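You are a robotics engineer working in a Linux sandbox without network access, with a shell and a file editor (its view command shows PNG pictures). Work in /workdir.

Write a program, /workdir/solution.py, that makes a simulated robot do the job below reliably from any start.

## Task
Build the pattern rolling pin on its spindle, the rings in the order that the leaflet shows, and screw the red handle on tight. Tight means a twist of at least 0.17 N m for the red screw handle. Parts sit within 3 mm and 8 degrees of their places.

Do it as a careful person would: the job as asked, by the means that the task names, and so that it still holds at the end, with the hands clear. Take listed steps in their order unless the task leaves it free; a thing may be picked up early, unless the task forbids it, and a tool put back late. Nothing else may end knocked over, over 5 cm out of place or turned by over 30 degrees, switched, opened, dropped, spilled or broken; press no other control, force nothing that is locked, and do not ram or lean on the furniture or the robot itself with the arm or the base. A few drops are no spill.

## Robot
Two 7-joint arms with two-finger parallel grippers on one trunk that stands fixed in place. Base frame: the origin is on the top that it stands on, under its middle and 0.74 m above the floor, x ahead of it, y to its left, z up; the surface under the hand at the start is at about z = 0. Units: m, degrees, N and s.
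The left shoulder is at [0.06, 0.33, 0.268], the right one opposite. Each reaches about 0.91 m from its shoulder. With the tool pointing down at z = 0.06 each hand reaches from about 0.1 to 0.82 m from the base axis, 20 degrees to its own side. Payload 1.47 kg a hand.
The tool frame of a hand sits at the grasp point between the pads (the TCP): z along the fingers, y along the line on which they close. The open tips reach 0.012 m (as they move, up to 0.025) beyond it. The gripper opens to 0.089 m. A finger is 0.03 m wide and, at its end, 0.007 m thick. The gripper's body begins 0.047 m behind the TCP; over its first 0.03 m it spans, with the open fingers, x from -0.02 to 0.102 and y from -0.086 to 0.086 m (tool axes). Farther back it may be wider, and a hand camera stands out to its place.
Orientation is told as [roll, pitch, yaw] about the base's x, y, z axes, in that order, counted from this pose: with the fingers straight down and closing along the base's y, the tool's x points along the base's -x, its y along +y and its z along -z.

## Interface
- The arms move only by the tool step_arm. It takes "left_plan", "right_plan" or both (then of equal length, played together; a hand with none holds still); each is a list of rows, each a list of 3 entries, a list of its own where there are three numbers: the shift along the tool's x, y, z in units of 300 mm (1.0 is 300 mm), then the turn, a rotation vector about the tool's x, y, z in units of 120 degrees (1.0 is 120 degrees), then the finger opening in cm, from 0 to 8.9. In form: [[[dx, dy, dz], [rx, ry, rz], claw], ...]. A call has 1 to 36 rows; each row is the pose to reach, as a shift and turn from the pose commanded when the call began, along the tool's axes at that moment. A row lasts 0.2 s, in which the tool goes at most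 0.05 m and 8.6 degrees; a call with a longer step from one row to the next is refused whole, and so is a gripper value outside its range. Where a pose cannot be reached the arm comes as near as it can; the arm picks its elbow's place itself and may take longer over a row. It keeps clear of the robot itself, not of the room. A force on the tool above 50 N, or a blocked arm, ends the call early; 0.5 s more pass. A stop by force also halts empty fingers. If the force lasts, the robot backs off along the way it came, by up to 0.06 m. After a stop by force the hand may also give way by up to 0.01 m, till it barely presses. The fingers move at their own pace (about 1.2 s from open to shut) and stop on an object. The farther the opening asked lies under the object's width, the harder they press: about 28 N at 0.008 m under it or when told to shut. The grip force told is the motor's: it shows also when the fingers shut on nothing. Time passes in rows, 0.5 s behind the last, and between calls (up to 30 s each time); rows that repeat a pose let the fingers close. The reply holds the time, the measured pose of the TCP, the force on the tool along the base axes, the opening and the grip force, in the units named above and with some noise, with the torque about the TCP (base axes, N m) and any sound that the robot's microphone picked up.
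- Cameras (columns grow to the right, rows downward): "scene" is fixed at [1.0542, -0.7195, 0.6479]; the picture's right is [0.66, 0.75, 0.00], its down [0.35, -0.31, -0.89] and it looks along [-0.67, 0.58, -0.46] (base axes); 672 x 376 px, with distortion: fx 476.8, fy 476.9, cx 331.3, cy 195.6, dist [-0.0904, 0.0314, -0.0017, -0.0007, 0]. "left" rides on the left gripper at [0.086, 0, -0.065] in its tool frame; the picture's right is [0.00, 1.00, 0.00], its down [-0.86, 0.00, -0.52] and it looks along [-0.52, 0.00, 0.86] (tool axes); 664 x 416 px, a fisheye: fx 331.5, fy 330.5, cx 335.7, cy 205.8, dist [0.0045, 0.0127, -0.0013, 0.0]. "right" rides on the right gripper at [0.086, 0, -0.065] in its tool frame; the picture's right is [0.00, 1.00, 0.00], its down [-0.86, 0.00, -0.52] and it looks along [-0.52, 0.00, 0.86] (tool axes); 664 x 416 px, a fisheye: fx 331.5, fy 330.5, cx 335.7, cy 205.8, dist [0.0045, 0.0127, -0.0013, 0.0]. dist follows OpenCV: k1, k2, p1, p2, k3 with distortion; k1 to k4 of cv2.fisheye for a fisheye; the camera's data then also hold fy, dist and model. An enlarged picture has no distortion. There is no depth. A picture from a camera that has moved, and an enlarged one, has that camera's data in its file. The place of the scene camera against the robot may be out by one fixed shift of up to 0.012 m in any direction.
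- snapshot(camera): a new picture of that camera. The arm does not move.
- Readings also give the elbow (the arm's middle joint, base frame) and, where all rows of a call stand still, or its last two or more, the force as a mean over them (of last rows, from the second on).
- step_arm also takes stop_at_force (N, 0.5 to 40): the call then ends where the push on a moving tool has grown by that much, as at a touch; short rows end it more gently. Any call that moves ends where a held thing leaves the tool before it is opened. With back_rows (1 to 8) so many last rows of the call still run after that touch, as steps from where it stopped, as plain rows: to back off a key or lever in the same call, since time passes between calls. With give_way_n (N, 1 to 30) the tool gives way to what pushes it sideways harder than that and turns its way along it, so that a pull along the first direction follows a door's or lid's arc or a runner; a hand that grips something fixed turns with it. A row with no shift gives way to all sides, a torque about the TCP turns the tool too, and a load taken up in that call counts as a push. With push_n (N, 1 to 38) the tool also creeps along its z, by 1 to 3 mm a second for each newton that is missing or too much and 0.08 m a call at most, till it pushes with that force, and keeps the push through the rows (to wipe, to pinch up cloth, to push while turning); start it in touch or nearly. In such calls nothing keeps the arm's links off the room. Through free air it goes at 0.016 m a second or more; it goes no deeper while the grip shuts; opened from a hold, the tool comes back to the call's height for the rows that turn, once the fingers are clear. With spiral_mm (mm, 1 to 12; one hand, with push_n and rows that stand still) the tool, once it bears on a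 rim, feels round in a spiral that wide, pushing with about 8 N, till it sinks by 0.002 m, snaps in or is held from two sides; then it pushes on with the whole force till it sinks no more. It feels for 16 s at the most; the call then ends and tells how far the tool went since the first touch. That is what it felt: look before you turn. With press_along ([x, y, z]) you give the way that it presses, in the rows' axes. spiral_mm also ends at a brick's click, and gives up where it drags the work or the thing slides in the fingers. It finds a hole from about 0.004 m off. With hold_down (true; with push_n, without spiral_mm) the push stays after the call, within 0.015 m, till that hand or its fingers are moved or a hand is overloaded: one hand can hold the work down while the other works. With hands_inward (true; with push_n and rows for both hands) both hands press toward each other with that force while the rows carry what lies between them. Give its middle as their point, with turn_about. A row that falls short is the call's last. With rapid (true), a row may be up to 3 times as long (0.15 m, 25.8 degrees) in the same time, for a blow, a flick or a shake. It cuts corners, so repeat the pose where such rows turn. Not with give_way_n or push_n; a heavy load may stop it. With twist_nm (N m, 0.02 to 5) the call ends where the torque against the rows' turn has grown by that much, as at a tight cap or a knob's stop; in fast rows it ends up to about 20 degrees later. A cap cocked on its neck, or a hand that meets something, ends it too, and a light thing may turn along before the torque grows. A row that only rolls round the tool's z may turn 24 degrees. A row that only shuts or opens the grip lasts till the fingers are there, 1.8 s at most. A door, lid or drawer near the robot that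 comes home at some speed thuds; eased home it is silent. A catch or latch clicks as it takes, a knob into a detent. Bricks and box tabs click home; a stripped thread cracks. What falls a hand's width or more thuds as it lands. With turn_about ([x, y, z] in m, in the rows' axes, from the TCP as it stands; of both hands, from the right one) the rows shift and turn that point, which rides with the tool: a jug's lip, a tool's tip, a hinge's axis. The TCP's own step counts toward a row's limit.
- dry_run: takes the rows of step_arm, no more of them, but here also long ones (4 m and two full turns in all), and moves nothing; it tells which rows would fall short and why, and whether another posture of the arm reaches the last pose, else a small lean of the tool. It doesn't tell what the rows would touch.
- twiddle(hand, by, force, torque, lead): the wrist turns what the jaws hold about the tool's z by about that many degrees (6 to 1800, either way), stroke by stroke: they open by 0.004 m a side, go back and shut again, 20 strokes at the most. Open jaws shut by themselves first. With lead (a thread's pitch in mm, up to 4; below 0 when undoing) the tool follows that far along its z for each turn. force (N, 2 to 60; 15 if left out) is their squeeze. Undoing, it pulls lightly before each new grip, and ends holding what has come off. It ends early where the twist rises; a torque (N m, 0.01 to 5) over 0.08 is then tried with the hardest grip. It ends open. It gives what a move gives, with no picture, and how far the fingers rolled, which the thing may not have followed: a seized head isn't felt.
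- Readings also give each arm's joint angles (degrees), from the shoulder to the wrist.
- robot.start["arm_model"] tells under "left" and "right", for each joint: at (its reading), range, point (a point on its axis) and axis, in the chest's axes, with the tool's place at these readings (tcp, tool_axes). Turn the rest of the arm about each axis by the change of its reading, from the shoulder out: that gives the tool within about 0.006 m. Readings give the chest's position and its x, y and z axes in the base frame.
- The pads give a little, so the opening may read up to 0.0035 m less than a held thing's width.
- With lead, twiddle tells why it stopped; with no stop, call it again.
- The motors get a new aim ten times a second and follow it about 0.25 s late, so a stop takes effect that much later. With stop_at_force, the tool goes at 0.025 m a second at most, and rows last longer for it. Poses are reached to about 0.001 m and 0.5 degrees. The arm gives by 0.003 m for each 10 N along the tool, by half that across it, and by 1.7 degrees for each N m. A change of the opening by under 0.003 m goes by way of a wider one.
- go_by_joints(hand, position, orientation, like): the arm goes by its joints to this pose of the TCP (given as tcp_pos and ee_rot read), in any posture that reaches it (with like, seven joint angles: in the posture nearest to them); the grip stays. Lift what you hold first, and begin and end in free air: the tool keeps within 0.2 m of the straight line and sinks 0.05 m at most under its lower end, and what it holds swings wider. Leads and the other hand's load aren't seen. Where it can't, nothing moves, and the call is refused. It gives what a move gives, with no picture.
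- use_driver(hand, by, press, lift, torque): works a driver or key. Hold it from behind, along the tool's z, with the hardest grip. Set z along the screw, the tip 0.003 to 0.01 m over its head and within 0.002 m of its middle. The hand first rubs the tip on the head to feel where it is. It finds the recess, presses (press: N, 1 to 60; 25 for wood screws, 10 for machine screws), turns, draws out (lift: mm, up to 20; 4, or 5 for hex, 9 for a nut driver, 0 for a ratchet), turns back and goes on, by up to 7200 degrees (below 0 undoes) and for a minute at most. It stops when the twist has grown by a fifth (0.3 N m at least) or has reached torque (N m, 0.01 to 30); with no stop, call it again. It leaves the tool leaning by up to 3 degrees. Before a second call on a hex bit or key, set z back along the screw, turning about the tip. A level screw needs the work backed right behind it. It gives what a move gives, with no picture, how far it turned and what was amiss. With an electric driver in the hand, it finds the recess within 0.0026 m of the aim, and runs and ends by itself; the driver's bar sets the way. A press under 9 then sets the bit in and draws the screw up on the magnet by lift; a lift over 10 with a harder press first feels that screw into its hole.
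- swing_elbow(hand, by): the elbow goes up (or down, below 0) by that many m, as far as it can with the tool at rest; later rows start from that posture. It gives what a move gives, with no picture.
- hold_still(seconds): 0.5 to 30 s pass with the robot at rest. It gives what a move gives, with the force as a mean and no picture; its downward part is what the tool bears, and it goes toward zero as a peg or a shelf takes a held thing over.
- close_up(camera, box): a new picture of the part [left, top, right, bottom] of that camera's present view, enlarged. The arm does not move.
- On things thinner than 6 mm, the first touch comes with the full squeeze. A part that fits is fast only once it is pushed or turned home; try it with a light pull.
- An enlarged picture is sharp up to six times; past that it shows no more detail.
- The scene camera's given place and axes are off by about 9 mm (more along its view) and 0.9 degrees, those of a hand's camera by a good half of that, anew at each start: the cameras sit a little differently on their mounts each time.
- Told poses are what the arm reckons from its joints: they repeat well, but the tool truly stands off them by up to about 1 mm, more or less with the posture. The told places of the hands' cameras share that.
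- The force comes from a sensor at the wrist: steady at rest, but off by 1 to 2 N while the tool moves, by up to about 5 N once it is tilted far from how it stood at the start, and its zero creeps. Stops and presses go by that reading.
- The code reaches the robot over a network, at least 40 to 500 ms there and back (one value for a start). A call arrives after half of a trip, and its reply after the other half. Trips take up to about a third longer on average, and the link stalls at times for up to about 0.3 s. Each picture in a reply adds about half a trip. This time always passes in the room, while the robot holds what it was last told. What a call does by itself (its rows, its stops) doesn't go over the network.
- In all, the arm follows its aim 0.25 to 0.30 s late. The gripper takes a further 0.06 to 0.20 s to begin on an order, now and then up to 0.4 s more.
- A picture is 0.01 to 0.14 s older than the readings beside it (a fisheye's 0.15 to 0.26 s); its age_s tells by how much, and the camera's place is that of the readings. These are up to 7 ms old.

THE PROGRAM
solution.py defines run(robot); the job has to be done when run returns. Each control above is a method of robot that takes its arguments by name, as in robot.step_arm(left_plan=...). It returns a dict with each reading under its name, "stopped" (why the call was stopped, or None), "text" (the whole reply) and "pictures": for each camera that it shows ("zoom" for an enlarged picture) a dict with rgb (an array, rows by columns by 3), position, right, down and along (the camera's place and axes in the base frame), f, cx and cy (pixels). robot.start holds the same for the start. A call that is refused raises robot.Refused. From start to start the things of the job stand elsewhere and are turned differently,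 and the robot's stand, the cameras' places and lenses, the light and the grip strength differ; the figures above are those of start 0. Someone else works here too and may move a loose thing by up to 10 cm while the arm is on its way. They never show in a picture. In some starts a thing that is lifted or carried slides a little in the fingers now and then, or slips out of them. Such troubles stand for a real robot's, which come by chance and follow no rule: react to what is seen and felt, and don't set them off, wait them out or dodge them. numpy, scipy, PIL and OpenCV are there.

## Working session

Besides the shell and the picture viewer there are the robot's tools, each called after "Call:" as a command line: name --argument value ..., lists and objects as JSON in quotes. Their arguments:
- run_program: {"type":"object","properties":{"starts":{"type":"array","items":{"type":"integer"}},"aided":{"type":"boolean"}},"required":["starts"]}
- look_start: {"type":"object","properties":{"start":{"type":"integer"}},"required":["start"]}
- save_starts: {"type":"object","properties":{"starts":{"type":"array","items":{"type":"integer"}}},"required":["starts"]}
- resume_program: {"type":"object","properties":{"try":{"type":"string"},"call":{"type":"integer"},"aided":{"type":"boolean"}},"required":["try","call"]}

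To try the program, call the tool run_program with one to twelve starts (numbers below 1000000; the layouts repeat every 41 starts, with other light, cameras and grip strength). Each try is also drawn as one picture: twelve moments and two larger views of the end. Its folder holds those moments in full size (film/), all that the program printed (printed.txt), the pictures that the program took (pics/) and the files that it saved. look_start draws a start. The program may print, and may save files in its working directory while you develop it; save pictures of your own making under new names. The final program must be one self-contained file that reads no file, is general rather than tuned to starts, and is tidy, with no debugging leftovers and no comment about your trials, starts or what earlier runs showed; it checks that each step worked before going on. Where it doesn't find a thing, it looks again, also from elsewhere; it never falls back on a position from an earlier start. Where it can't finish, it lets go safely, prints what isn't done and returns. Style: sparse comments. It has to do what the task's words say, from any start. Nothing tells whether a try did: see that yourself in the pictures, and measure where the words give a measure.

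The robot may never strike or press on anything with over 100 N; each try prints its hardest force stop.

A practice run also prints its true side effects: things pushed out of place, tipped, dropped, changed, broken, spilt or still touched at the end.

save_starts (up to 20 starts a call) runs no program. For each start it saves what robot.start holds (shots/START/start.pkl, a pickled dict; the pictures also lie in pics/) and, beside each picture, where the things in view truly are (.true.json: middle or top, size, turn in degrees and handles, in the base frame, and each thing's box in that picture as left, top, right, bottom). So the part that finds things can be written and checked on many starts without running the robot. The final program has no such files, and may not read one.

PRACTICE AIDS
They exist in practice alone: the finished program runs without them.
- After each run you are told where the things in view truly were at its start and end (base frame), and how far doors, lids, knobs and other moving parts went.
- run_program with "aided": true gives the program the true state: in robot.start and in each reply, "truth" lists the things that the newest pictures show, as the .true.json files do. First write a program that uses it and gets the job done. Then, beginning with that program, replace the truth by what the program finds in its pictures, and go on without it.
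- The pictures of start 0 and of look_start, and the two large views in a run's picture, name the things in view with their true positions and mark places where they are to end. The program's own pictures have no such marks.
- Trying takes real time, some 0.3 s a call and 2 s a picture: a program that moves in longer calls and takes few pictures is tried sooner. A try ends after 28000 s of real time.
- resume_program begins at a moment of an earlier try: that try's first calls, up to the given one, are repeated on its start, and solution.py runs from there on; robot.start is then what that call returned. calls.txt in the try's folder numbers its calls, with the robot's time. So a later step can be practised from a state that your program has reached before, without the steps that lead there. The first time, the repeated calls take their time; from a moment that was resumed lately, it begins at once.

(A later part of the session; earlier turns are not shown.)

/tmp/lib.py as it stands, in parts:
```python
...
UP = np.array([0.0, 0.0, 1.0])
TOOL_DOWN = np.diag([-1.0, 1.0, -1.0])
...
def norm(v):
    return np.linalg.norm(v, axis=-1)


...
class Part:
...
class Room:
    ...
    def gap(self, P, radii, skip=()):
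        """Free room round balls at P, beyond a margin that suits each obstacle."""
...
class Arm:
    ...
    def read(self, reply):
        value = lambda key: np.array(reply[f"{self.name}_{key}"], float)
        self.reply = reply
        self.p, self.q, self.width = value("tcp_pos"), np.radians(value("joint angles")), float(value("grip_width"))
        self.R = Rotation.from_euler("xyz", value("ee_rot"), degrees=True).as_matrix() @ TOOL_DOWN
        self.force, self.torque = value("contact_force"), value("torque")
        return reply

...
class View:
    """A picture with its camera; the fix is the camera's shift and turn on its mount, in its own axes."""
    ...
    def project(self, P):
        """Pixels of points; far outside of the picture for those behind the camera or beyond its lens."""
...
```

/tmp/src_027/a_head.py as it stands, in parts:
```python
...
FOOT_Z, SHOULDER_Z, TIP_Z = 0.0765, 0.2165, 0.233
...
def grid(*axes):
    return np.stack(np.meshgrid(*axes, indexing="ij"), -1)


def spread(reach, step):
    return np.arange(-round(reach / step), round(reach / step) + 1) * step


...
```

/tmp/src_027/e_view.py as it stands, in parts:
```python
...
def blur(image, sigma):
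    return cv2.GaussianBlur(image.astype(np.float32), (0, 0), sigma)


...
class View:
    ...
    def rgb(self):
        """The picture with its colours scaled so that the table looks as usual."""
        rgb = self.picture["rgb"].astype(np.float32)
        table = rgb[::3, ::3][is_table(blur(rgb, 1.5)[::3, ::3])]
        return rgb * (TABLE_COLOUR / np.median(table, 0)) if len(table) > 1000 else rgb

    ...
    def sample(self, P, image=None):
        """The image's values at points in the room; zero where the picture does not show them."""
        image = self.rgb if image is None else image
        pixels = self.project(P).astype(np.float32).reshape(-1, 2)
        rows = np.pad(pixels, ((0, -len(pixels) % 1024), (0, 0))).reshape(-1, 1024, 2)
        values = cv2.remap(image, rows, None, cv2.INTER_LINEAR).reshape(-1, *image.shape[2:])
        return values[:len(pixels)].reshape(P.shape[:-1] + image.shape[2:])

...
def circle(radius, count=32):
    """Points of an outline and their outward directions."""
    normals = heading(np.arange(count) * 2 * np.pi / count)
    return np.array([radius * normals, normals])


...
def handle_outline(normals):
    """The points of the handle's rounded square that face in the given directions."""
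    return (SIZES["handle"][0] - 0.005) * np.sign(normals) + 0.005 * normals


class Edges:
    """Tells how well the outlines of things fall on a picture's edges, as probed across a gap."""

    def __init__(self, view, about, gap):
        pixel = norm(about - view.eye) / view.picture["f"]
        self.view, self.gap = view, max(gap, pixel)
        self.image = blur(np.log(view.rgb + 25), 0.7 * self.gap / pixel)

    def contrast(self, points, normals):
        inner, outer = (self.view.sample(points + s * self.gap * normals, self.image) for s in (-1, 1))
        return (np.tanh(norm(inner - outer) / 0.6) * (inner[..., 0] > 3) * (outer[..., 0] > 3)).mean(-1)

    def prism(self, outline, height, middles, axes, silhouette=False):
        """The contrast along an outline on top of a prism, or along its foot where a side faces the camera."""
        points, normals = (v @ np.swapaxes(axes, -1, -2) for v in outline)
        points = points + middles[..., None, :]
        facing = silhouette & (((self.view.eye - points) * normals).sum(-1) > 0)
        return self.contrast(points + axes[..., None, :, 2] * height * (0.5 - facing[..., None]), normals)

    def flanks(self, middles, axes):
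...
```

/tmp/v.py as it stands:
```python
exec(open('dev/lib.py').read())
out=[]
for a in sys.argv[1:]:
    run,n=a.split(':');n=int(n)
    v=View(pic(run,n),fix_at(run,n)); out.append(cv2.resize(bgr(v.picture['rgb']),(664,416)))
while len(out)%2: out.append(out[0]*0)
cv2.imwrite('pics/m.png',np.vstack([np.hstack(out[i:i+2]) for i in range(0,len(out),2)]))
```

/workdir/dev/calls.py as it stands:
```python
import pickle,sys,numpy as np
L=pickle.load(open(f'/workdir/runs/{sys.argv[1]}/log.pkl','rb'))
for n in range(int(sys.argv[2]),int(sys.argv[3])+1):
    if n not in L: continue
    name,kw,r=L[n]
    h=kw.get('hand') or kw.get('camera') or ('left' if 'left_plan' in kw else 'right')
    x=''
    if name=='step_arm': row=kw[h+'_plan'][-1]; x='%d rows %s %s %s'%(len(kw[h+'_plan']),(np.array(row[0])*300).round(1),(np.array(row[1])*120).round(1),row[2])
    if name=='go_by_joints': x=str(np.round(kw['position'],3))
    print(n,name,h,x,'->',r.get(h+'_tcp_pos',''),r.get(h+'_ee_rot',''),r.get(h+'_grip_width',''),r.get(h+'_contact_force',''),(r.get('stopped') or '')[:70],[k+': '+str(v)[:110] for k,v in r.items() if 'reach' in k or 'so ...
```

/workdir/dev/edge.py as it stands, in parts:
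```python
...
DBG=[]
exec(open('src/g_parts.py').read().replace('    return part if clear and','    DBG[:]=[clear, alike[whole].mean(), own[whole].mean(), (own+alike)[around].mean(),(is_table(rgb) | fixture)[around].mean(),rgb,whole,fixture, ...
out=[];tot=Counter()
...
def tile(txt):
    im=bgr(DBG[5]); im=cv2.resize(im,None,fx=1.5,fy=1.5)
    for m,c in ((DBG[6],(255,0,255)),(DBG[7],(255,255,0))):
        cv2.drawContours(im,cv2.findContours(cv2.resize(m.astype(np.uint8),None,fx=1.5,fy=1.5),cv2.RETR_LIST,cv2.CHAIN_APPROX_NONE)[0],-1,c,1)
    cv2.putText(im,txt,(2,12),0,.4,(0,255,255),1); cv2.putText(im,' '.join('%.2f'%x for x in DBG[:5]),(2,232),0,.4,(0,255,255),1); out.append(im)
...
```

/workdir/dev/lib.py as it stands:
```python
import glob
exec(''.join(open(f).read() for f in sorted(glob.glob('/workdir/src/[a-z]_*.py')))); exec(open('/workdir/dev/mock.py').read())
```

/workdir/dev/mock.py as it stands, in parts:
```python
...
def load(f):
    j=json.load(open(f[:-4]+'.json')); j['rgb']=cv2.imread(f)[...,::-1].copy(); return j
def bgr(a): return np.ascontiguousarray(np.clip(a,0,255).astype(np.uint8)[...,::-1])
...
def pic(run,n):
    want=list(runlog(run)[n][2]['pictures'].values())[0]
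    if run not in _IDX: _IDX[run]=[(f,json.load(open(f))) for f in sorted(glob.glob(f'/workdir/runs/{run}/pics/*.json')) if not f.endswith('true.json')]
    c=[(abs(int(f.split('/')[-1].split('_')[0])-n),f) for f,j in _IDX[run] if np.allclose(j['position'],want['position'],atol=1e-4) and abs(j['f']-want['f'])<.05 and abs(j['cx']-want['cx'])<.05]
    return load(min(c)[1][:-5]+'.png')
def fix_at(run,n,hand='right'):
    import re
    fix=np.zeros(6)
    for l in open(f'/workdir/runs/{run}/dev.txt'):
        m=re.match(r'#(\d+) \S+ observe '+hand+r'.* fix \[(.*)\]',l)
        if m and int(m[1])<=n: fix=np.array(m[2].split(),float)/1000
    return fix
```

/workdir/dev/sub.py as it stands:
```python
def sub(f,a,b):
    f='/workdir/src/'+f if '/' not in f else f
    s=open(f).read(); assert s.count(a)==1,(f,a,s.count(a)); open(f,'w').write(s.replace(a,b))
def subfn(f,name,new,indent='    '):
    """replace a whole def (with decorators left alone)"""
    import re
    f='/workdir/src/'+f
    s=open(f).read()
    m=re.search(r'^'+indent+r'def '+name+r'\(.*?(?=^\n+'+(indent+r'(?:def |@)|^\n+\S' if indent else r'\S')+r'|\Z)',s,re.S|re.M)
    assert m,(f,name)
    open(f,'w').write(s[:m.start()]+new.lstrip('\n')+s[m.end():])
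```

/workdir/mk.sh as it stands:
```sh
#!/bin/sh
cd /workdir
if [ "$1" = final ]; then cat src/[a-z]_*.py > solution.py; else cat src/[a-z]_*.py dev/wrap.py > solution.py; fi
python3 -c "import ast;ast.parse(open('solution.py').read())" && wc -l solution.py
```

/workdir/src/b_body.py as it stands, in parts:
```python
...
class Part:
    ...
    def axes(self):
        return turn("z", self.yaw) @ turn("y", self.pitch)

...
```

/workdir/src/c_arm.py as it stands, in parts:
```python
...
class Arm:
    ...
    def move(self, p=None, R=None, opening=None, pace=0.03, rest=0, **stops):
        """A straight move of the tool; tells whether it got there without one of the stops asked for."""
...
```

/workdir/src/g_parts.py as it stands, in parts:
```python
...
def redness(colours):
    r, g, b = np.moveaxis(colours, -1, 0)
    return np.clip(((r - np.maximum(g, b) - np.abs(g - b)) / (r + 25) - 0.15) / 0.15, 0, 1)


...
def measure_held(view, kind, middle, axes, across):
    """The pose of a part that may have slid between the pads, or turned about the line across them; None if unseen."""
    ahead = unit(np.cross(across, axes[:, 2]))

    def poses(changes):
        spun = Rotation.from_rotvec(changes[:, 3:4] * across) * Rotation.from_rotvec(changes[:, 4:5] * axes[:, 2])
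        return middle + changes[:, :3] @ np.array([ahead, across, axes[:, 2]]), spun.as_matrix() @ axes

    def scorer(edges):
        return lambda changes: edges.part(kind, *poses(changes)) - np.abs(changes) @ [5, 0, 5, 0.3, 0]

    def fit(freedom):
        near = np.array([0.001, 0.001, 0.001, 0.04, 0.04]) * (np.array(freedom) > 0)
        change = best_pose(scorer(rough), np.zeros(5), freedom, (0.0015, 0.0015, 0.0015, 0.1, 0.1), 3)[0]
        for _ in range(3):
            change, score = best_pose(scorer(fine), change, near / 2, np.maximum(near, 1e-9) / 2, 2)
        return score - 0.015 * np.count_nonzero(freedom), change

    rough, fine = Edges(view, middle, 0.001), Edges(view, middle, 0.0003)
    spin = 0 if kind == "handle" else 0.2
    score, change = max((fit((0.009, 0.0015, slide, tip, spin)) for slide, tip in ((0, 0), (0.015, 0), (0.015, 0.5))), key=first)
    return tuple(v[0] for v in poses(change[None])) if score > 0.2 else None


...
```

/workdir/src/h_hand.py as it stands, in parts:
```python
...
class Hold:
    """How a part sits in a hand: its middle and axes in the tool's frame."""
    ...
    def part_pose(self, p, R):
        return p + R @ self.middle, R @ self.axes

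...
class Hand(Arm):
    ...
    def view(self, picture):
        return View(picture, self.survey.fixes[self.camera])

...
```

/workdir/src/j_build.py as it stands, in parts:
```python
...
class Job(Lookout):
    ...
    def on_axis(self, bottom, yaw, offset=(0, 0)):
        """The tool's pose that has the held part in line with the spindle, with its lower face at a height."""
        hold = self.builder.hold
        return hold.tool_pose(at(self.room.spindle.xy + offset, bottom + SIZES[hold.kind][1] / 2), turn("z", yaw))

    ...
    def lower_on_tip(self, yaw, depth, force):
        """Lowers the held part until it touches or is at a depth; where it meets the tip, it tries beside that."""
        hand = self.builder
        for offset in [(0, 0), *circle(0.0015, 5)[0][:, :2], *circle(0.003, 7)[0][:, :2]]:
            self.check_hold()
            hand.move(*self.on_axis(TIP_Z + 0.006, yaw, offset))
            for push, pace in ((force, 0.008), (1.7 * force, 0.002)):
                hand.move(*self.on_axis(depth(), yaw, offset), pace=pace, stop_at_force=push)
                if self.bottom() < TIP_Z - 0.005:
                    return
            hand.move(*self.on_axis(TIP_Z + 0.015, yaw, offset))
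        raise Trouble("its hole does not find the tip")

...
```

View /workdir/pics/m.png

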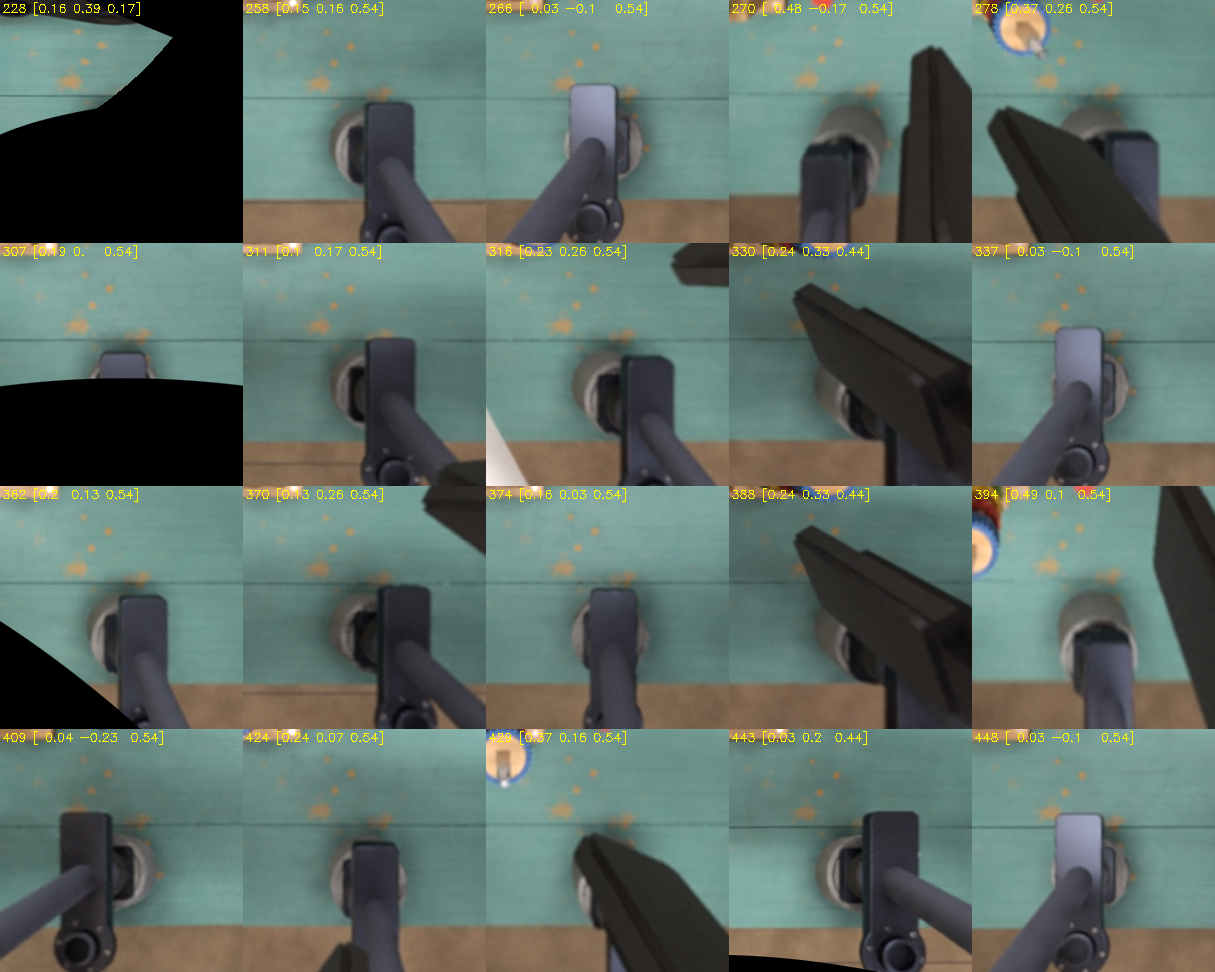

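```bash
cd /workdir && ls runs/032_start2166/film; python3 - <<'E'
import pickle
L=pickle.load(open('/workdir/runs/032_start2166/log.pkl','rb'))
for n in range(152,160):
    print(n,{k:v for k,v in L[n][2].items() if not k.startswith(('left','chest','pictures')) and v is not None and k not in('right_joint angles','right_elbow','right_ee_rot')})
E
python3 - <<'E'
import cv2,glob,numpy as np
f=sorted(glob.glob('/workdir/runs/032_start2166/film/*'))
ims=[cv2.imread(x) for x in (f[0],f[11])]
print([i.shape for i in ims])
cv2.imwrite('/workdir/pics/m.png',np.hstack([cv2.resize(i,(640,360)) for i in ims]))
E
```

```text
00_0s.png
01_37s.png
02_70s.png
03_107s.png
04_154s.png
05_215s.png
06_267s.png
07_369s.png
08_512s.png
09_637s.png
10_747s.png
11_830s.png
152 {'taken': ''}
153 {'clock': 253.9, 'right_tcp_pos': [0.0909, 0.0246, 0.0904], 'right_contact_force': [0.2, 0.2, 0.5], 'right_mean force': [0.07, 0.21, 0.57], 'right_torque': [-0.01, -0.01, 0.01], 'right_grip_width': 0.0544, 'right_grip_force': 0.2, "right joints allow a turn about the tool's z of": [330.0, -20.0]}
154 {'clock': 257.2, 'right_tcp_pos': [0.0908, 0.024, 0.0307], 'right_contact_force': [0.2, 0.3, 0.6], 'right_torque': [-0.01, -0.02, 0.01], 'right_grip_width': 0.0544, 'right_grip_force': 0.0, "right joints allow a turn about the tool's z of": [70.0, -20.0]}
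155 {'clock': 259.1, 'right_tcp_pos': [0.0908, 0.0241, 0.0308], 'right_contact_force': [0.4, 0.6, 0.4], 'right_mean force': [0.29, 0.4, 0.52], 'right_torque': [-0.05, 0.01, 0.03], 'right_grip_width': 0.0243, 'right_grip_force': 0.0, "right joints allow a turn about the tool's z of": [340.0, -80.0]}
156 {'clock': 261.0, 'right_tcp_pos': [0.0908, 0.0241, 0.0308], 'right_contact_force': [0.4, 0.4, 0.4], 'right_mean force': [0.33, 0.44, 0.52], 'right_torque': [-0.03, 0.02, 0.01], 'right_grip_width': 0.0422, 'right_grip_force': 0.0, "right joints allow a turn about the tool's z of": [340.0, -80.0]}
157 {'clock': 262.2, 'right_tcp_pos': [0.0903, 0.0236, 0.0853], 'right_contact_force': [0.6, 0.4, 0.3], 'right_torque': [-0.03, 0.06, 0.0], 'right_grip_width': 0.0422, 'right_grip_force': 0.0, "right joints allow a turn about the tool's z of": [330.0, -20.0]}
158 {'clock': 265.7, 'right_tcp_pos': [0.3636, -0.1498, 0.2764], 'right_contact_force': [0.6, 0.6, 0.1], 'right_torque': [-0.09, 0.09, 0.03], 'right_grip_width': 0.0422, 'right_grip_force': 0.1}
159 {'clock': 267.5, 'right_tcp_pos': [0.2869, -0.4758, 0.4239], 'right_contact_force': [0.1, 0.4, 0.5], 'right_torque': [-0.08, -0.01, 0.02], 'right_grip_width': 0.0422, 'right_grip_force': 0.0}
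[(400, 640, 3), (400, 640, 3)]
```

View /workdir/pics/m.png

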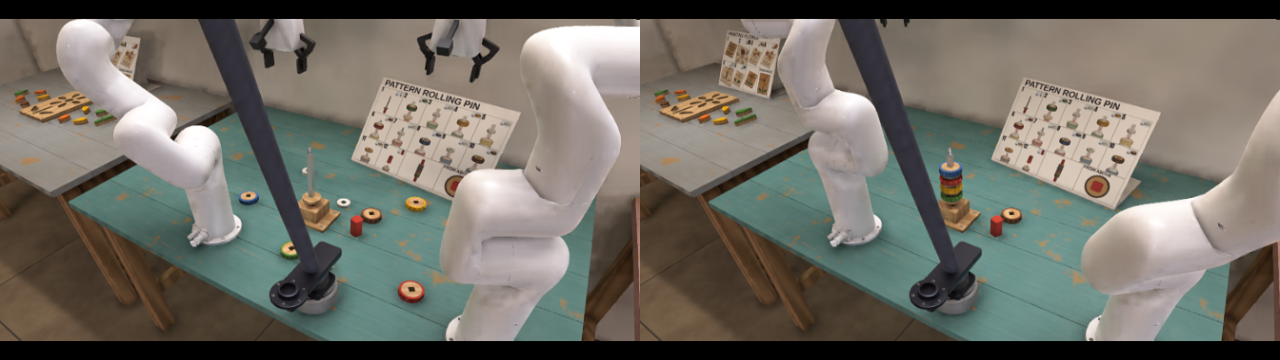

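```bash
cd /workdir && python3 /tmp/v.py 032_start2522:272 032_start2522:306; python3 dev/calls.py 032_start2522 273 296 | cut -c1-170
```

```text
273 step_arm right 1 rows [ 2.5  0.4 25.2] [ 0.  -0.9 -0. ] 1.2 -> [0.4044, -0.0697, 0.2895] [-0.3, -0.6, -179.9] 0.024 [-1.1, -1.0, 10.2]  
274 step_arm right 2 rows [ -0.4  -0.2 -33.5] [0. 0. 0.] 1.2 -> [0.4036, -0.0701, 0.3161] [-0.1, -1.0, -179.9] 0.024 [-0.8, -0.6, -0.6]  
275 step_arm right 1 rows [-0.1 -0.  -6.9] [0. 0. 0.] 1.2 -> [0.4037, -0.0699, 0.323] [-0.1, -0.9, -179.9] 0.024 [-1.2, -0.5, -0.9]  
276 go_by_joints right [0.402 0.062 0.204] -> [0.4017, 0.0616, 0.2035] [0.0, -1.1, -119.9] 0.024 [-0.9, -0.8, -0.7]  
277 go_by_joints right [0.402 0.062 0.104] -> [0.402, 0.0617, 0.1037] [0.0, -1.1, -120.0] 0.024 [-0.8, -0.6, -0.7]  
278 step_arm right 1 rows [0. 0. 0.] [0. 0. 0.] 1.2 -> [0.4021, 0.0619, 0.1042] [0.0, -1.1, -120.0] 0.024 [-0.9, -0.5, -0.7]  
279 step_arm right 7 rows [ 1.3  0.1 66. ] [0. 0. 0.] 1.2 -> [0.4016, 0.0609, 0.0569] [0.0, -1.1, -120.0] 0.024 [-1.1, -0.9, 0.4] stopped in row 6 (right hand): the force
280 step_arm right 2 rows [0. 0. 0.] [0. 0. 0.] 4.2 -> [0.4016, 0.0609, 0.0568] [0.0, -1.1, -120.0] 0.042 [-1.1, -0.7, -0.3]  
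281 step_arm right 3 rows [ -1.1  -0.1 -60. ] [0. 0. 0.] 4.2 -> [0.4016, 0.0614, 0.1175] [0.0, -1.0, -120.0] 0.042 [-0.8, -0.8, -0.1]  
282 go_by_joints right [0.402 0.061 0.167] -> [0.4018, 0.0616, 0.1673] [0.0, -1.0, -120.0] 0.042 [-1.0, -0.6, -0.1]  
283 go_by_joints right [ 0.401 -0.069  0.33 ] -> [0.4015, -0.0697, 0.33] [0.0, -0.1, -69.9] 0.042 [-0.5, -0.4, -0.9]  
284 step_arm right 1 rows [0. 0. 0.] [0. 0. 0.] 4.2 -> [0.4012, -0.0695, 0.3296] [0.1, -0.1, -70.0] 0.042 [-0.8, -0.8, -0.3]  
285 close_up right  ->      
286 go_by_joints right [ 0.401 -0.069  0.33 ] -> [0.4016, -0.069, 0.3294] [0.1, -0.2, -20.0] 0.042 [-1.1, -0.6, -0.3]  
287 step_arm right 1 rows [0. 0. 0.] [0. 0. 0.] 4.2 -> [0.4015, -0.0689, 0.3294] [0.1, -0.2, -20.2] 0.042 [-1.1, -0.6, -0.2]  
288 close_up right  ->      
289 go_by_joints right [ 0.402 -0.068  0.355] -> [0.4017, -0.068, 0.3552] [0.1, 0.0, -105.2] 0.042 [-0.7, -0.9, -0.3]  
290 go_by_joints right [ 0.401 -0.069  0.38 ] -> [0.4009, -0.0694, 0.38] [-0.1, 0.0, 169.9] 0.042 [-1.1, -0.7, -0.2]  
291 go_by_joints right [ 0.401 -0.069  0.33 ] -> [0.4011, -0.0692, 0.3299] [-0.1, 0.0, 170.0] 0.042 [-0.8, -0.9, -0.3]  
292 step_arm right 1 rows [0. 0. 0.] [0. 0. 0.] 4.2 -> [0.401, -0.0694, 0.3299] [-0.1, 0.0, 170.0] 0.042 [-0.8, -0.7, -0.3]  
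293 close_up right  ->      
294 go_by_joints right [0.4   0.06  0.207] -> [0.3999, 0.0598, 0.2062] [0.3, 0.1, 150.2] 0.042 [-0.7, -0.9, -0.4]  
295 go_by_joints right [0.4   0.06  0.107] -> [0.4002, 0.06, 0.1066] [0.2, 0.1, 150.1] 0.042 [-1.1, -0.7, 0.0]  
296 step_arm right 1 rows [0. 0. 0.] [0. 0. 0.] 4.2 -> [0.4001, 0.0599, 0.1068] [0.1, 0.1, 150.1] 0.042 [-1.0, -0.6, -0.4]  
```

View /workdir/pics/m.png

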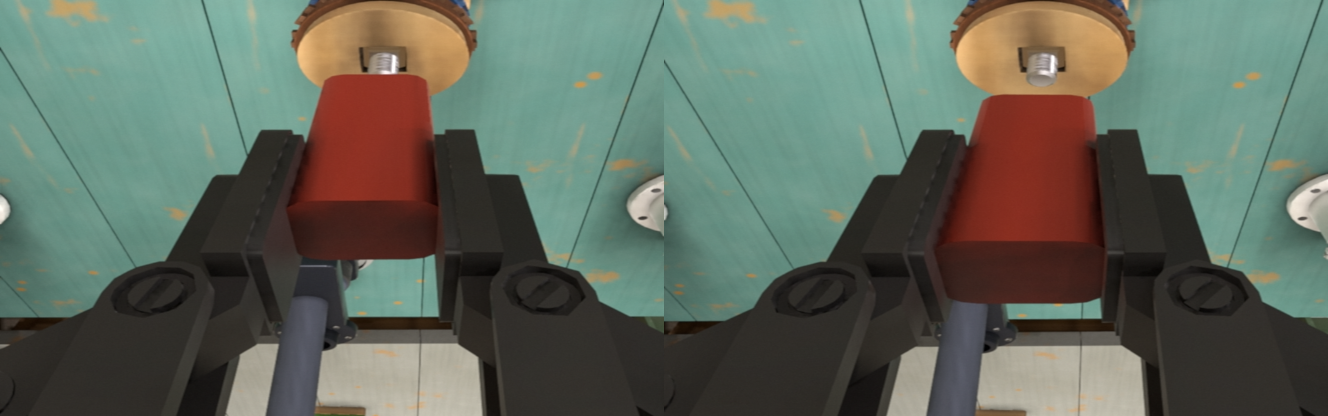

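```bash
cd /workdir && cat > /tmp/t.py <<'E'
exec(open('dev/lib.py').read())
run='032_start2522';L=pickle.load(open(f'runs/{run}/log.pkl','rb'))
def pose(n):
    r=L[n][2]; return np.array(r['right_tcp_pos']),Rotation.from_euler('xyz',r['right_ee_rot'],degrees=True).as_matrix()@TOOL_DOWN
out=[]
for g,n in ((267,272),(301,306)):
    p,R=pose(g); print(L[g][0],p)
    part=Part('handle',p,np.arctan2(-R[0,1],R[1,1])); H=Hold('handle',(part.middle,part.axes),(p,R))
    p,R=pose(n-1); middle,axes=H.part_pose(p,R); v=View(pic(run,n),fix_at(run,n))
    m,a=measure_held(v,'handle',middle,axes,R[:,1]); print((m-middle)*1000)
    rough,fine=Edges(v,middle,.001),Edges(v,middle,.0003)
    for dz in np.arange(-.018,.004,.0015):
        M=middle+grid(spread(.004,.0005),spread(.001,.0005),[0]).reshape(-1,3)@R.T+dz*UP; A=np.tile(axes,(len(M),1,1))
        s=rough.part('handle',M,A); f=fine.part('handle',M,A); print('%.4f %.2f %.2f'%(dz,s.max(),f.max()),((M[s.argmax()]-middle)@R*1000).round(1),end=' | ')
    print()
    im=bgr(v.picture['rgb']).copy()
    for mm,c in ((m,(0,255,255)),(middle-.012*UP,(255,0,0))):
        for z in(-1,1):
            for P in v.project(mm+(handle_outline(circle(1,40)[1])+z*.0275*UP)@axes.T): cv2.circle(im,tuple(P.astype(int)),2,c,-1)
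    out.append(im)
cv2.imwrite('pics/m.png',np.hstack([cv2.resize(o,(640,int(640*o.shape[0]/o.shape[1]))) [:400] for o in out]))
E
python3 /tmp/t.py
```

```text
step_arm [ 0.503  -0.0519  0.0462]
[-2.      0.6667  2.1678]
-0.0180 0.48 0.39 [-2.4 -1.  18. ] | -0.0165 0.51 0.40 [-1.9 -1.  16.5] | -0.0150 0.61 0.44 [-3.9 -0.5 15. ] | -0.0135 0.67 0.51 [-2.  -0.5 13.5] | -0.0120 0.71 0.47 [-0.5 -0.5 12. ] | -0.0105 0.69 0.44 [ 1.  -0.5 10.5] | -0.0090 0.63 0.39 [3. 0. 9.] | -0.0075 0.51 0.35 [4.  0.  7.5] | -0.0060 0.45 0.31 [ 4.  -0.5  6. ] | -0.0045 0.42 0.30 [ 4.  -0.5  4.5] | -0.0030 0.43 0.30 [-4. -1.  3.] | -0.0015 0.49 0.33 [-2.  -1.   1.5] | 0.0000 0.57 0.34 [-4. -1. -0.] | 0.0015 0.69 0.55 [-3.5 -1.  -1.5] | 0.0030 0.70 0.53 [-1.  -0.5 -3. ] | 
step_arm [0.4011 0.0602 0.0463]
[-0.5     0.3328 -0.3345]
-0.0180 0.54 0.38 [-1.5 -0.1 18. ] | -0.0165 0.53 0.36 [ 1.  -0.1 16.5] | -0.0150 0.52 0.33 [ 2.5 -0.1 15. ] | -0.0135 0.49 0.34 [-0.  -0.  13.5] | -0.0120 0.48 0.35 [ 0.5 -0.  12. ] | -0.0105 0.48 0.34 [ 1.5 -0.  10.5] | -0.0090 0.48 0.32 [ 2. -0.  9.] | -0.0075 0.46 0.34 [ 3.  -0.   7.5] | -0.0060 0.46 0.36 [-3.5 -0.   6. ] | -0.0045 0.45 0.37 [-2.5 -0.   4.5] | -0.0030 0.54 0.36 [-4.  -0.5  3. ] | -0.0015 0.66 0.51 [-2.  -0.5  1.5] | 0.0000 0.67 0.57 [0. 0. 0.] | 0.0015 0.63 0.42 [ 2.  -0.5 -1.5] | 0.0030 0.60 0.50 [ 0.  -0.5 -3. ] | 
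```

View /workdir/pics/m.png

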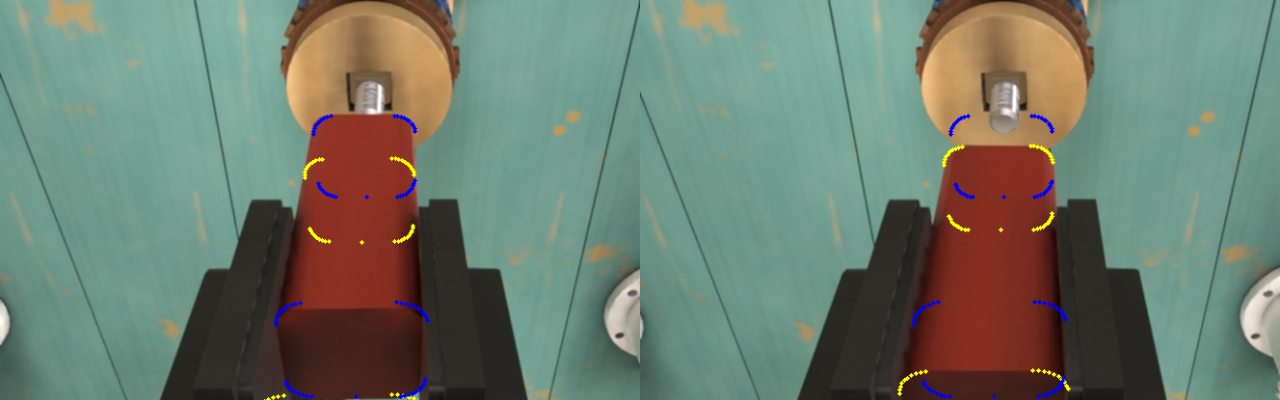

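```bash
cd /workdir && python3 - <<'E'
exec(open('dev/sub.py').read())
sub('src/e_view.py','''    """Tells how well the outlines of things fall on a picture's edges, as probed across a gap."""

    def __init__(self, view, about, gap):
        pixel = norm(about - view.eye) / view.picture["f"]
        self.view, self.gap = view, max(gap, pixel)
        self.image = blur(np.log(view.rgb + 25), 0.7 * self.gap / pixel)

    def contrast(self, points, normals):
        inner, outer = (self.view.sample(points + s * self.gap * normals, self.image) for s in (-1, 1))
        return (np.tanh(norm(inner - outer) / 0.6) * (inner[..., 0] > 3) * (outer[..., 0] > 3)).mean(-1)
''','''    """Tells how well the outlines of things fall on a picture's edges, as probed across a gap; own marks their colour."""

    def __init__(self, view, about, gap, own=1.0):
        pixel = norm(about - view.eye) / view.picture["f"]
        self.view, self.gap = view, max(gap, pixel)
        self.image = blur(np.dstack([np.log(view.rgb + 25), np.broadcast_to(own, view.rgb.shape[:2])]), 0.7 * self.gap / pixel)

    def contrast(self, points, normals):
        inner, outer = (self.view.sample(points + s * self.gap * normals, self.image) for s in (-1, 1))
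        return (np.tanh(norm((inner - outer)[..., :3]) / 0.6) * inner[..., 3] * (outer[..., 0] > 3)).mean(-1)
''')
sub('src/g_parts.py','''    rough, fine = Edges(view, middle, 0.001), Edges(view, middle, 0.0003)
    spin = 0 if kind == "handle" else 0.2
''','''    spin, own = (0, redness(blur(view.rgb, 1.5))) if kind == "handle" else (0.2, 1.0)
    rough, fine = Edges(view, middle, 0.001, own), Edges(view, middle, 0.0003, own)
''')
E
./mk.sh; cat dev/lib.py | head -30; cat > dev/held.py <<'E'
"""re-measure the first in-hand picture of each handle"""
exec(open('/workdir/dev/lib.py').read())
import glob,re
for run in sorted(x.split('/')[-1] for p in sys.argv[1:] for x in glob.glob('/workdir/runs/'+p+'*')):
    L=pickle.load(open(f'/workdir/runs/{run}/log.pkl','rb'))
    for l in open(f'/workdir/runs/{run}/dev.txt'):
        m=re.match(r'#(\d+) \S+ hold handle moved (\[.*?\]) (\[.*?\])',l)
        if not m: continue
        n=int(m[1]); h=L[n][1]['camera']
        def pose(k):
            r=L[k][2]; return np.array(r[h+'_tcp_pos']),Rotation.from_euler('xyz',r[h+'_ee_rot'],degrees=True).as_matrix()@TOOL_DOWN
        g=max(k for k in L if k<n and L[k][0]=='step_arm' and L[k][2].get(h+'_tcp_pos',[0,0,1])[2]<.065)
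        p,R=pose(g); part=Part('handle',p,np.arctan2(-R[0,1],R[1,1])); H=Hold('handle',(part.middle,part.axes),(p,R))
        p,R=pose(n-1); middle,axes=H.part_pose(p,R); v=View(pic(run,n),fix_at(run,n))
        r=measure_held(v,'handle',middle,axes,R[:,1])
        print(run[-10:],n,'old',m[2],m[3],'new',r and (((r[0]-middle)@R*1000).round(1),np.degrees(Rotation.from_matrix(r[1]@axes.T).magnitude()).round(1)))
E
python3 dev/held.py 030 031 032 | sed 's/array//g; s/np.float64//' | tr -s ' '
```

```text
1850 solution.py
import glob
exec(''.join(open(f).read() for f in sorted(glob.glob('/workdir/src/[a-z]_*.py')))); exec(open('/workdir/dev/mock.py').read())
0_start101 237 old [ 1.8 -0.3 -0.8] [-0. -0. -0.] new (([-0.2, 0. , 1.5]), (0.5))
0_start205 240 old [-0.3 0. -2.2] [ 0. 1.5 -0. ] new None
0_start312 304 old [-0.5 0.2 0. ] [0. 0. 0.] new (([-0.3, 0.2, 0. ]), (0.0))
0_start420 371 old [ 0.5 0. -0. ] [-0. 0. 0.] new (([-0.2, -0. , 0.7]), (0.0))
0_start527 248 old [ 0.5 0.2 -0.7] [ 0. -0. 0.] new (([-1.5, 0.2, 1.2]), (0.9))
0_start633 236 old [-0.5 0.8 -0. ] [-0. 0. 0.] new (([-2. , 0.2, 1. ]), (0.0))
_start1055 318 old [-0.3 0.3 -0.5] [ 0. -0. -0.] new (([-0.5, 0.5, 0. ]), (0.0))
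_start1100 368 old [ 0. 0.2 -0.5] [0. 0. 0.] new (([-0.7, -0.5, 0. ]), (0.0))
_start1186 272 old [ 0.3 0. -0.5] [-0. -0. -0.] new (([-0.8, 0.5, 0. ]), (0.0))
_start1197 271 old [0.5 0. 0. ] [0. 0. 0.] new (([ 0.3, -0. , 0.5]), (0.0))
_start1258 257 old [ 1.2 1.3 -1.2] [ 0. 0. -0.] new (([-0.3, 0.8, 0. ]), (0.0))
_start1306 274 old [ 0.5 0.3 -0.3] [ 0. -0. -0.] new (([0.3, 0.3, 0. ]), (0.0))
_start1316 291 old [-1.3 0.7 0. ] [ 0. 0. -0.] new (([-1.7, 0.5, 0.5]), (0.0))
_start1368 257 old [1.2 0.3 0. ] [-0. -0. -0.] new (([0.2, 0. , 0.7]), (0.0))
_start1425 278 old [-0.8 0.2 -0. ] [0. 0. 0.] new (([-0.5, -0.5, 0. ]), (0.0))
_start1509 254 old [ 2. 0.7 -1.3] [ 0. 1.5 -0. ] new None
_start1509 259 old [-0.3 0.2 0.8] [ 0. 0. -0.] new None
_start1509 264 old [-0.3 0.2 0. ] [-0. 0. 0.] new None
_start1509 269 old [ 0. 0.3 -0. ] [0. 0. 0.] new None
_start1520 265 old [ 0.2 0.2 -0.5] [-0. 0. 0.] new (([-0.8, 0.2, -0. ]), (0.0))
_start1611 236 old [-1.5 0.2 -0. ] [ 0. 0. -0.] new (([-1.7, 0.3, -0. ]), (0.0))
_start2070 386 old [1.5 0.3 0. ] [-0. 0. -0.] new (([-0.7, -0. , 2.3]), (1.3))
_start2101 347 old [-0.3 -0.2 0. ] [-0. 0. -0.] new (([-0.5, 0. , 0.3]), (0.0))
_start2174 265 old [-0. 0.8 -0.3] [-0. -0. -0.] new (([-1.3, 0. , 0.7]), (0.8))
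_start2216 271 old [-0.2 1. -0.3] [-0. 0. 0.] new (([-0.2, 1.2, 0. ]), (0.0))
_start2260 244 old [ 1.2 1. -0. ] [-0. -0. 0.] new (([-1. , 0.3, 2.5]), (0.0))
_start2302 266 old [-0.8 -0. -0. ] [0. 0. 0.] new (([-1.3, -0. , 0.7]), (0.0))
_start2344 289 old [-0. 0.5 -0. ] [ 0. 0. -0.] new (([-1. , 0.7, 0.7]), (0.0))
_start2387 271 old [-0.2 0.5 -0. ] [ 0. 0. -0.] new (([-0. , 0.5, 0.3]), (0.0))
_start2432 284 old [ 0. -1. -0.] [-0. -0. -0.] new (([-0.3, -0.3, -0. ]), (0.0))
_start2476 239 old [-0.2 -1.5 3.3] [-0. -0. 0.] new (([-0.3, -0.3, 3.7]), (0.0))
_start2476 244 old [0.2 1.3 0. ] [-0. 0. -0.] new (([ 0.2, -0.3, 3.5]), (0.0))
_start2476 249 old [-0.2 -0.3 0. ] [-0. 0. 0.] new (([-0. , -0.7, 3.5]), (0.0))
_start2476 254 old [-0.5 -0.7 0. ] [-0. 0. 0.] new (([ 0., -0., 3.]), (0.0))
_start2476 259 old [ 0.5 -0.2 0. ] [0. 0. 0.] new (([ 0.2, -0.2, 3.3]), (0.0))
_start2522 272 old [-2.2 -0.3 -2.2] [-0. 0.9 0. ] new (([-1.6, -0.6, 14. ]), (2.4))
_start2522 306 old [-0.7 -0.2 0.3] [ 0. -0. 0.] new (([-1. , -0.5, 0.8]), (0.0))
```

```bash
cd /workdir && python3 - <<'E'
exec(open('dev/lib.py').read())
out=[]
for run,n in (('030_start205',240),('031_start1509',254),('032_start2476',239),('032_start2260',244)):
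    v=View(pic(run,n),fix_at(run,n)); red=redness(blur(v.rgb,1.5))
    out.append(np.vstack([cv2.resize(bgr(x.clip(0,255).astype(np.uint8)),(400,250)) for x in (v.rgb,np.dstack([red*255]*3))]))
    h,w=red.shape; print(run,v.rgb[int(h*.42),int(w*.55)].round(),v.rgb[int(h*.65),int(w*.55)].round(),v.picture['rgb'][int(h*.42),int(w*.55)])
cv2.imwrite('pics/m.png',np.hstack(out))
E
python3 dev/calls.py 031_start1509 254 273 | cut -c1-150 | grep -v close; python3 dev/calls.py 032_start2476 239 263 | cut -c1-150 | grep -v close | grep -E "stopped"
```

```text
030_start205 [80. 30. 24.] [62. 45. 45.] [78 31 23]
031_start1509 [79. 32. 24.] [68. 53. 58.] [86 34 24]
032_start2476 [100.  37.  29.] [66. 47. 47.] [120  45  37]
032_start2260 [116.  38.  28.] [67. 28. 27.] [107  37  27]
255 step_arm right 1 rows [-1.4 -0.7 24.3] [-0.  -1.5  0. ] 1.2 -> [0.5008, -0.0709, 0.2836] [0.1, -1.8, 0.0] 0.0241 [0.4, -0.1, 0.2]  
256 step_arm right 4 rows [ 0.8 -0.  26.5] [0. 0. 0.] 1.2 -> [0.5012, -0.0708, 0.2821] [0.1, -1.8, 0.0] 0.0241 [0.2, 0.0, 0.9] stopped in row 2 (right
257 step_arm right 12 rows [ 0.7 -0.  24. ] [0. 0. 0.] 1.2 -> [0.5022, -0.0702, 0.2825] [0.3, -2.2, 0.0] 0.0241 [0.3, -0.1, 0.6] stopped in row 4 (rig
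258 step_arm right 1 rows [ -0.3   0.  -11.1] [0. 0. 0.] 1.2 -> [0.5008, -0.0709, 0.2935] [0.0, -1.5, 0.0] 0.0241 [0.2, 0.1, 0.2]  
260 step_arm right 1 rows [-0.9 -0.2  8.2] [-0. -0.  0.] 1.2 -> [0.5027, -0.0712, 0.2854] [0.0, -1.6, 0.0] 0.0241 [0.2, -0.1, -0.1]  
261 step_arm right 4 rows [ 0.8 -0.  26.5] [0. 0. 0.] 1.2 -> [0.5021, -0.0709, 0.2822] [0.0, -1.5, 0.0] 0.0241 [0.4, -0.1, 0.6] stopped in row 2 (righ
262 step_arm right 12 rows [ 0.7 -0.  23.3] [0. 0. 0.] 1.2 -> [0.5026, -0.0704, 0.2824] [0.2, -1.7, 0.0] 0.0241 [0.0, 0.0, 1.2] stopped in row 4 (righ
263 step_arm right 1 rows [ -0.4   0.  -12. ] [0. 0. 0.] 1.2 -> [0.5019, -0.0709, 0.2942] [0.2, -1.7, 0.0] 0.0241 [0.2, -0.3, -0.3]  
265 step_arm right 1 rows [1.6 1.2 9. ] [ 0. -0. -0.] 1.2 -> [0.5012, -0.0698, 0.2855] [0.2, -1.8, 0.0] 0.0241 [0.4, -0.7, 0.2]  
266 step_arm right 4 rows [ 0.8 -0.  26.5] [0. 0. 0.] 1.2 -> [0.501, -0.0696, 0.2822] [0.2, -1.7, 0.0] 0.0241 [0.4, -0.3, 1.0] stopped in row 2 (right
267 step_arm right 12 rows [ 0.7 -0.  23.3] [0. 0. 0.] 1.2 -> [0.5011, -0.0696, 0.2822] [0.2, -1.7, 0.0] 0.0241 [0.3, -0.1, 0.8] stopped in row 4 (rig
268 step_arm right 1 rows [ -0.4   0.  -12.2] [0. 0. 0.] 1.2 -> [0.5003, -0.0701, 0.294] [0.2, -1.7, 0.0] 0.0241 [0.3, 0.0, 0.1]  
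270 step_arm right 1 rows [ 1.9 -0.9  8.9] [-0. -0. -0.] 1.2 -> [0.4993, -0.0705, 0.2855] [0.2, -1.8, 0.0] 0.0241 [0.5, -0.1, 0.2]  
271 step_arm right 4 rows [ 0.8 -0.  26.5] [0. 0. 0.] 1.2 -> [0.499, -0.0705, 0.2732] [0.2, -1.8, 0.0] 0.0241 [0.7, 0.0, 0.5] stopped in row 3 (right 
272 twiddle right  -> [0.4956, -0.0712, 0.2704] [0.1, 1.7, 180.0] 0.036 [0.1, 0.2, 0.3]  
273 twiddle right  -> [0.4965, -0.0704, 0.2682] [-1.9, -0.4, 59.8] 0.036 [0.4, 0.2, 0.6]  
241 step_arm right 4 rows [ 0.  -0.  26.5] [0. 0. 0.] 1.2 -> [0.4005, -0.0707, 0.2824] [0.2, 0.2, -90.3] 0.0239 [0.1, -0.3, 0.6] stopped in row 3 (rig
242 step_arm right 10 rows [ 0. -0. 20.] [0. 0. 0.] 1.2 -> [0.4015, -0.0705, 0.2824] [0.4, 0.3, -90.3] 0.0239 [0.3, -0.3, 0.9] stopped in row 4 (right
246 step_arm right 4 rows [ 0.  -0.  26.5] [0. 0. 0.] 1.2 -> [0.4009, -0.0709, 0.2823] [0.1, -0.1, -90.3] 0.0239 [0.2, -0.5, 1.2] stopped in row 3 (ri
247 step_arm right 10 rows [ 0.  -0.  19.9] [0. 0. 0.] 1.2 -> [0.4014, -0.0706, 0.2823] [0.1, -0.1, -90.3] 0.0239 [0.2, -0.5, 1.2] stopped in row 4 (r
251 step_arm right 4 rows [ 0.  -0.  26.5] [0. 0. 0.] 1.2 -> [0.3998, -0.0694, 0.2822] [0.1, -0.1, -90.3] 0.0239 [0.2, -0.2, 1.0] stopped in row 3 (ri
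252 step_arm right 10 rows [ 0.  -0.  19.8] [0. 0. 0.] 1.2 -> [0.4008, -0.0692, 0.2823] [0.3, 0.0, -90.3] 0.0239 [0.2, -0.1, 0.7] stopped in row 4 (ri
256 step_arm right 4 rows [ 0.  -0.  26.5] [0. 0. 0.] 1.2 -> [0.3993, -0.069, 0.2822] [0.3, 0.0, -90.3] 0.0239 [0.0, -0.6, 0.7] stopped in row 3 (righ
257 step_arm right 10 rows [ 0.  -0.  19.8] [0. 0. 0.] 1.2 -> [0.3999, -0.0692, 0.2822] [0.3, 0.0, -90.3] 0.0239 [0.0, -0.3, 0.5] stopped in row 5 (ri
261 step_arm right 4 rows [-0.  -0.  26.5] [0. 0. 0.] 1.2 -> [0.3988, -0.0717, 0.2734] [0.3, 0.1, -90.3] 0.0239 [0.1, -0.5, 0.4] stopped in row 4 (rig
```

View /workdir/pics/m.png

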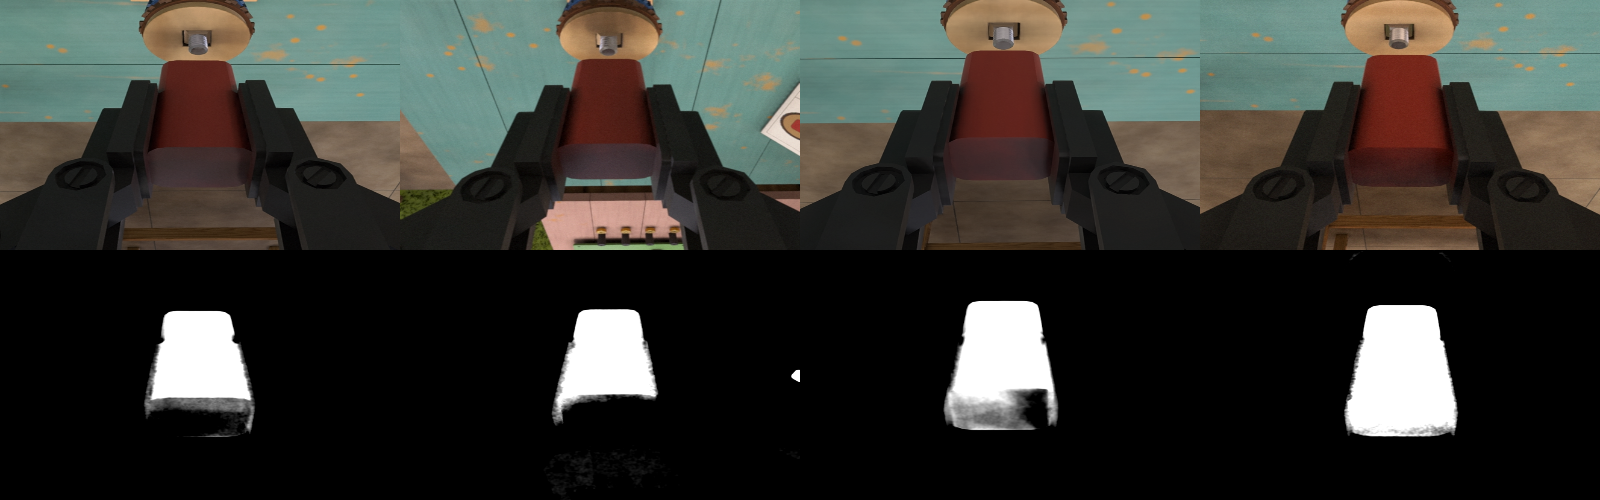

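```bash
cd /workdir && cat > /tmp/t.py <<'E'
src=open('/workdir/dev/held.py').read()
src=src.replace("for run in sorted","RES={}\nbase=open('/workdir/src/g_parts.py').read()\nfor run in sorted")
i=src.index("        r=measure_held(")
src=src[:i]+'''        if (run,g) in RES: continue
        RES[run,g]=[]
        for fl,pen in VAR:
            s=base.replace('redness(blur(view.rgb, 1.5)))','%g+(1-%g)*redness(blur(view.rgb, 1.5)))'%(fl,fl)).replace('0.015 * np.count_nonzero','%g * np.count_nonzero'%pen).replace('score > 0.2','score > -1')
            exec(s); r=measure_held(v,'handle',middle,axes,R[:,1]); RES[run,g].append(((r[0]-.0275*r[1][:,2])-(middle-.0275*axes[:,2]))@R*1000)
for k,var in enumerate(VAR):
    A=np.array([v[k] for v in RES.values()]); ok=np.array([key[0]!='032_start2522' or key[1]>280 for key in RES])
    print(var,'x mean %.2f sd %.2f max %.1f'%(A[ok,0].mean(),A[ok,0].std(),abs(A[ok,0]).max()),'y sd %.2f'%A[ok,1].std(),'n slid',(abs(A[ok,2])>.3).sum(),'slid one',A[~ok].round(1))
'''
VAR=[(1,.015),(1,.04),(.5,.015),(.5,.04),(.3,.015),(.3,.04)]
exec(src)
E
python3 /tmp/t.py 030 031 032
```

```text
(1, 0.015) x mean 0.14 sd 0.87 max 2.3 y sd 0.54 n slid 14 slid one [[-1.5 -0.7 -2.2]]
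(1, 0.04) x mean -0.03 sd 0.94 max 2.3 y sd 0.45 n slid 4 slid one [[-1.5 -0.7 -2.2]]
(0.5, 0.015) x mean -0.33 sd 0.73 max 1.7 y sd 0.40 n slid 11 slid one [[-0.1 -0.6 12.8]]
(0.5, 0.04) x mean -0.28 sd 0.76 max 1.7 y sd 0.40 n slid 2 slid one [[-2.6 -0.6 13.5]]
(0.3, 0.015) x mean -0.44 sd 0.72 max 2.0 y sd 0.38 n slid 13 slid one [[-0.1 -0.6 13. ]]
(0.3, 0.04) x mean -0.22 sd 0.84 max 2.0 y sd 0.41 n slid 3 slid one [[-2.8 -0.8 13.7]]
```

```bash
cd /workdir && python3 - <<'E'
exec(open('dev/sub.py').read())
sub('src/g_parts.py','(0, redness(blur(view.rgb, 1.5))) if','(0, 0.5 + 0.5 * redness(blur(view.rgb, 1.5))) if')
sub('src/j_build.py','hand.move(*self.on_axis(TIP_Z + 0.006, yaw, offset))','hand.move(*self.on_axis(TIP_Z + 0.018, yaw, offset))')
sub('src/j_build.py','hand.move(*self.on_axis(TIP_Z + 0.015, yaw, offset))','hand.move(*self.on_axis(TIP_Z + 0.018, yaw, offset))')
E
./mk.sh; cat > /tmp/t.py <<'E'
src=open('/workdir/dev/held.py').read()
src=src.replace("for run in sorted","exec(open('/workdir/src/g_parts.py').read().replace('return tuple(v[0] for v in poses(change[None])) if score > 0.2 else None','return score'))\nS=[]\nfor run in sorted")
exec(src[:src.index("        print(run")]+"        S.append(r)\nprint(np.sort(S).round(2))")
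E
python3 /tmp/t.py 027 030 031 032
```

```text
1850 solution.py
[0.25 0.27 0.27 0.28 0.3  0.3  0.31 0.31 0.32 0.33 0.34 0.35 0.36 0.36 0.36 0.37 0.37 0.37 0.37 0.37 0.38 0.38 0.38 0.38 0.38 0.39 0.4  0.4  0.4  0.4  0.42 0.42 0.43 0.43 0.43 0.44 0.44 0.44 0.45
 0.46 0.48 0.48 0.5  0.51]
```

```bash
cd /workdir && python3 - <<'E'
exec(open('dev/sub.py').read())
sub('src/g_parts.py','if score > 0.2 else None','if score > 0.2 * np.min(own) else None')
E
./mk.sh; for r in runs/03[012]*; do echo -n "$(grep -c ' hold ' $r/dev.txt) "; done; echo; grep -h " hold " runs/03[012]*/dev.txt | grep -v handle | python3 -c "
import sys,re,numpy as np
A=np.array([[float(x) for x in re.findall(r'-?\d+\.?\d*',l.split('moved')[1])] for l in sys.stdin]);print(len(A),A.std(0).round(2));print(A[(abs(A[:,:3]).max(1)>2)|(abs(A[:,3:5]).max(1)>2)])"; python3 dev/legs.py >/tmp/legs.txt; grep -E "^[12] .*32_start" /tmp/legs.txt | cut -c1-140
```

```text
1850 solution.py
11 11 11 11 11 11 11 11 11 11 11 11 11 11 11 14 11 11 11 11 7 11 11 11 11 11 11 11 15 12 
297 [0.59 0.51 1.   0.   0.   2.21]
[[ 1.   0.8 -2.8  0.  -0.  -0.8]
 [-0.2 -0.   9.8 -0.  -0.   2.3]
 [ 0.5  0.3  4.5  0.  -0.  -3.8]
 [-0.4  0.6  5.8  0.   0.  -1.9]
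 [-2.2  0.5 -0.   0.  -0.   4.8]
 [-3.   0.7  5.   0.  -0.   1.1]
 [-2.2  1.   2.   0.   0.  -1.5]
 [ 0.2  0.3  6.2 -0.   0.  -0.6]]
2 32_start2101 214 l 16 -32 -25 165 55 4 102 > 30 -31 -32 161 88 -14 92 | 0.01 0.00 0.04 22 1 44 32 20
```

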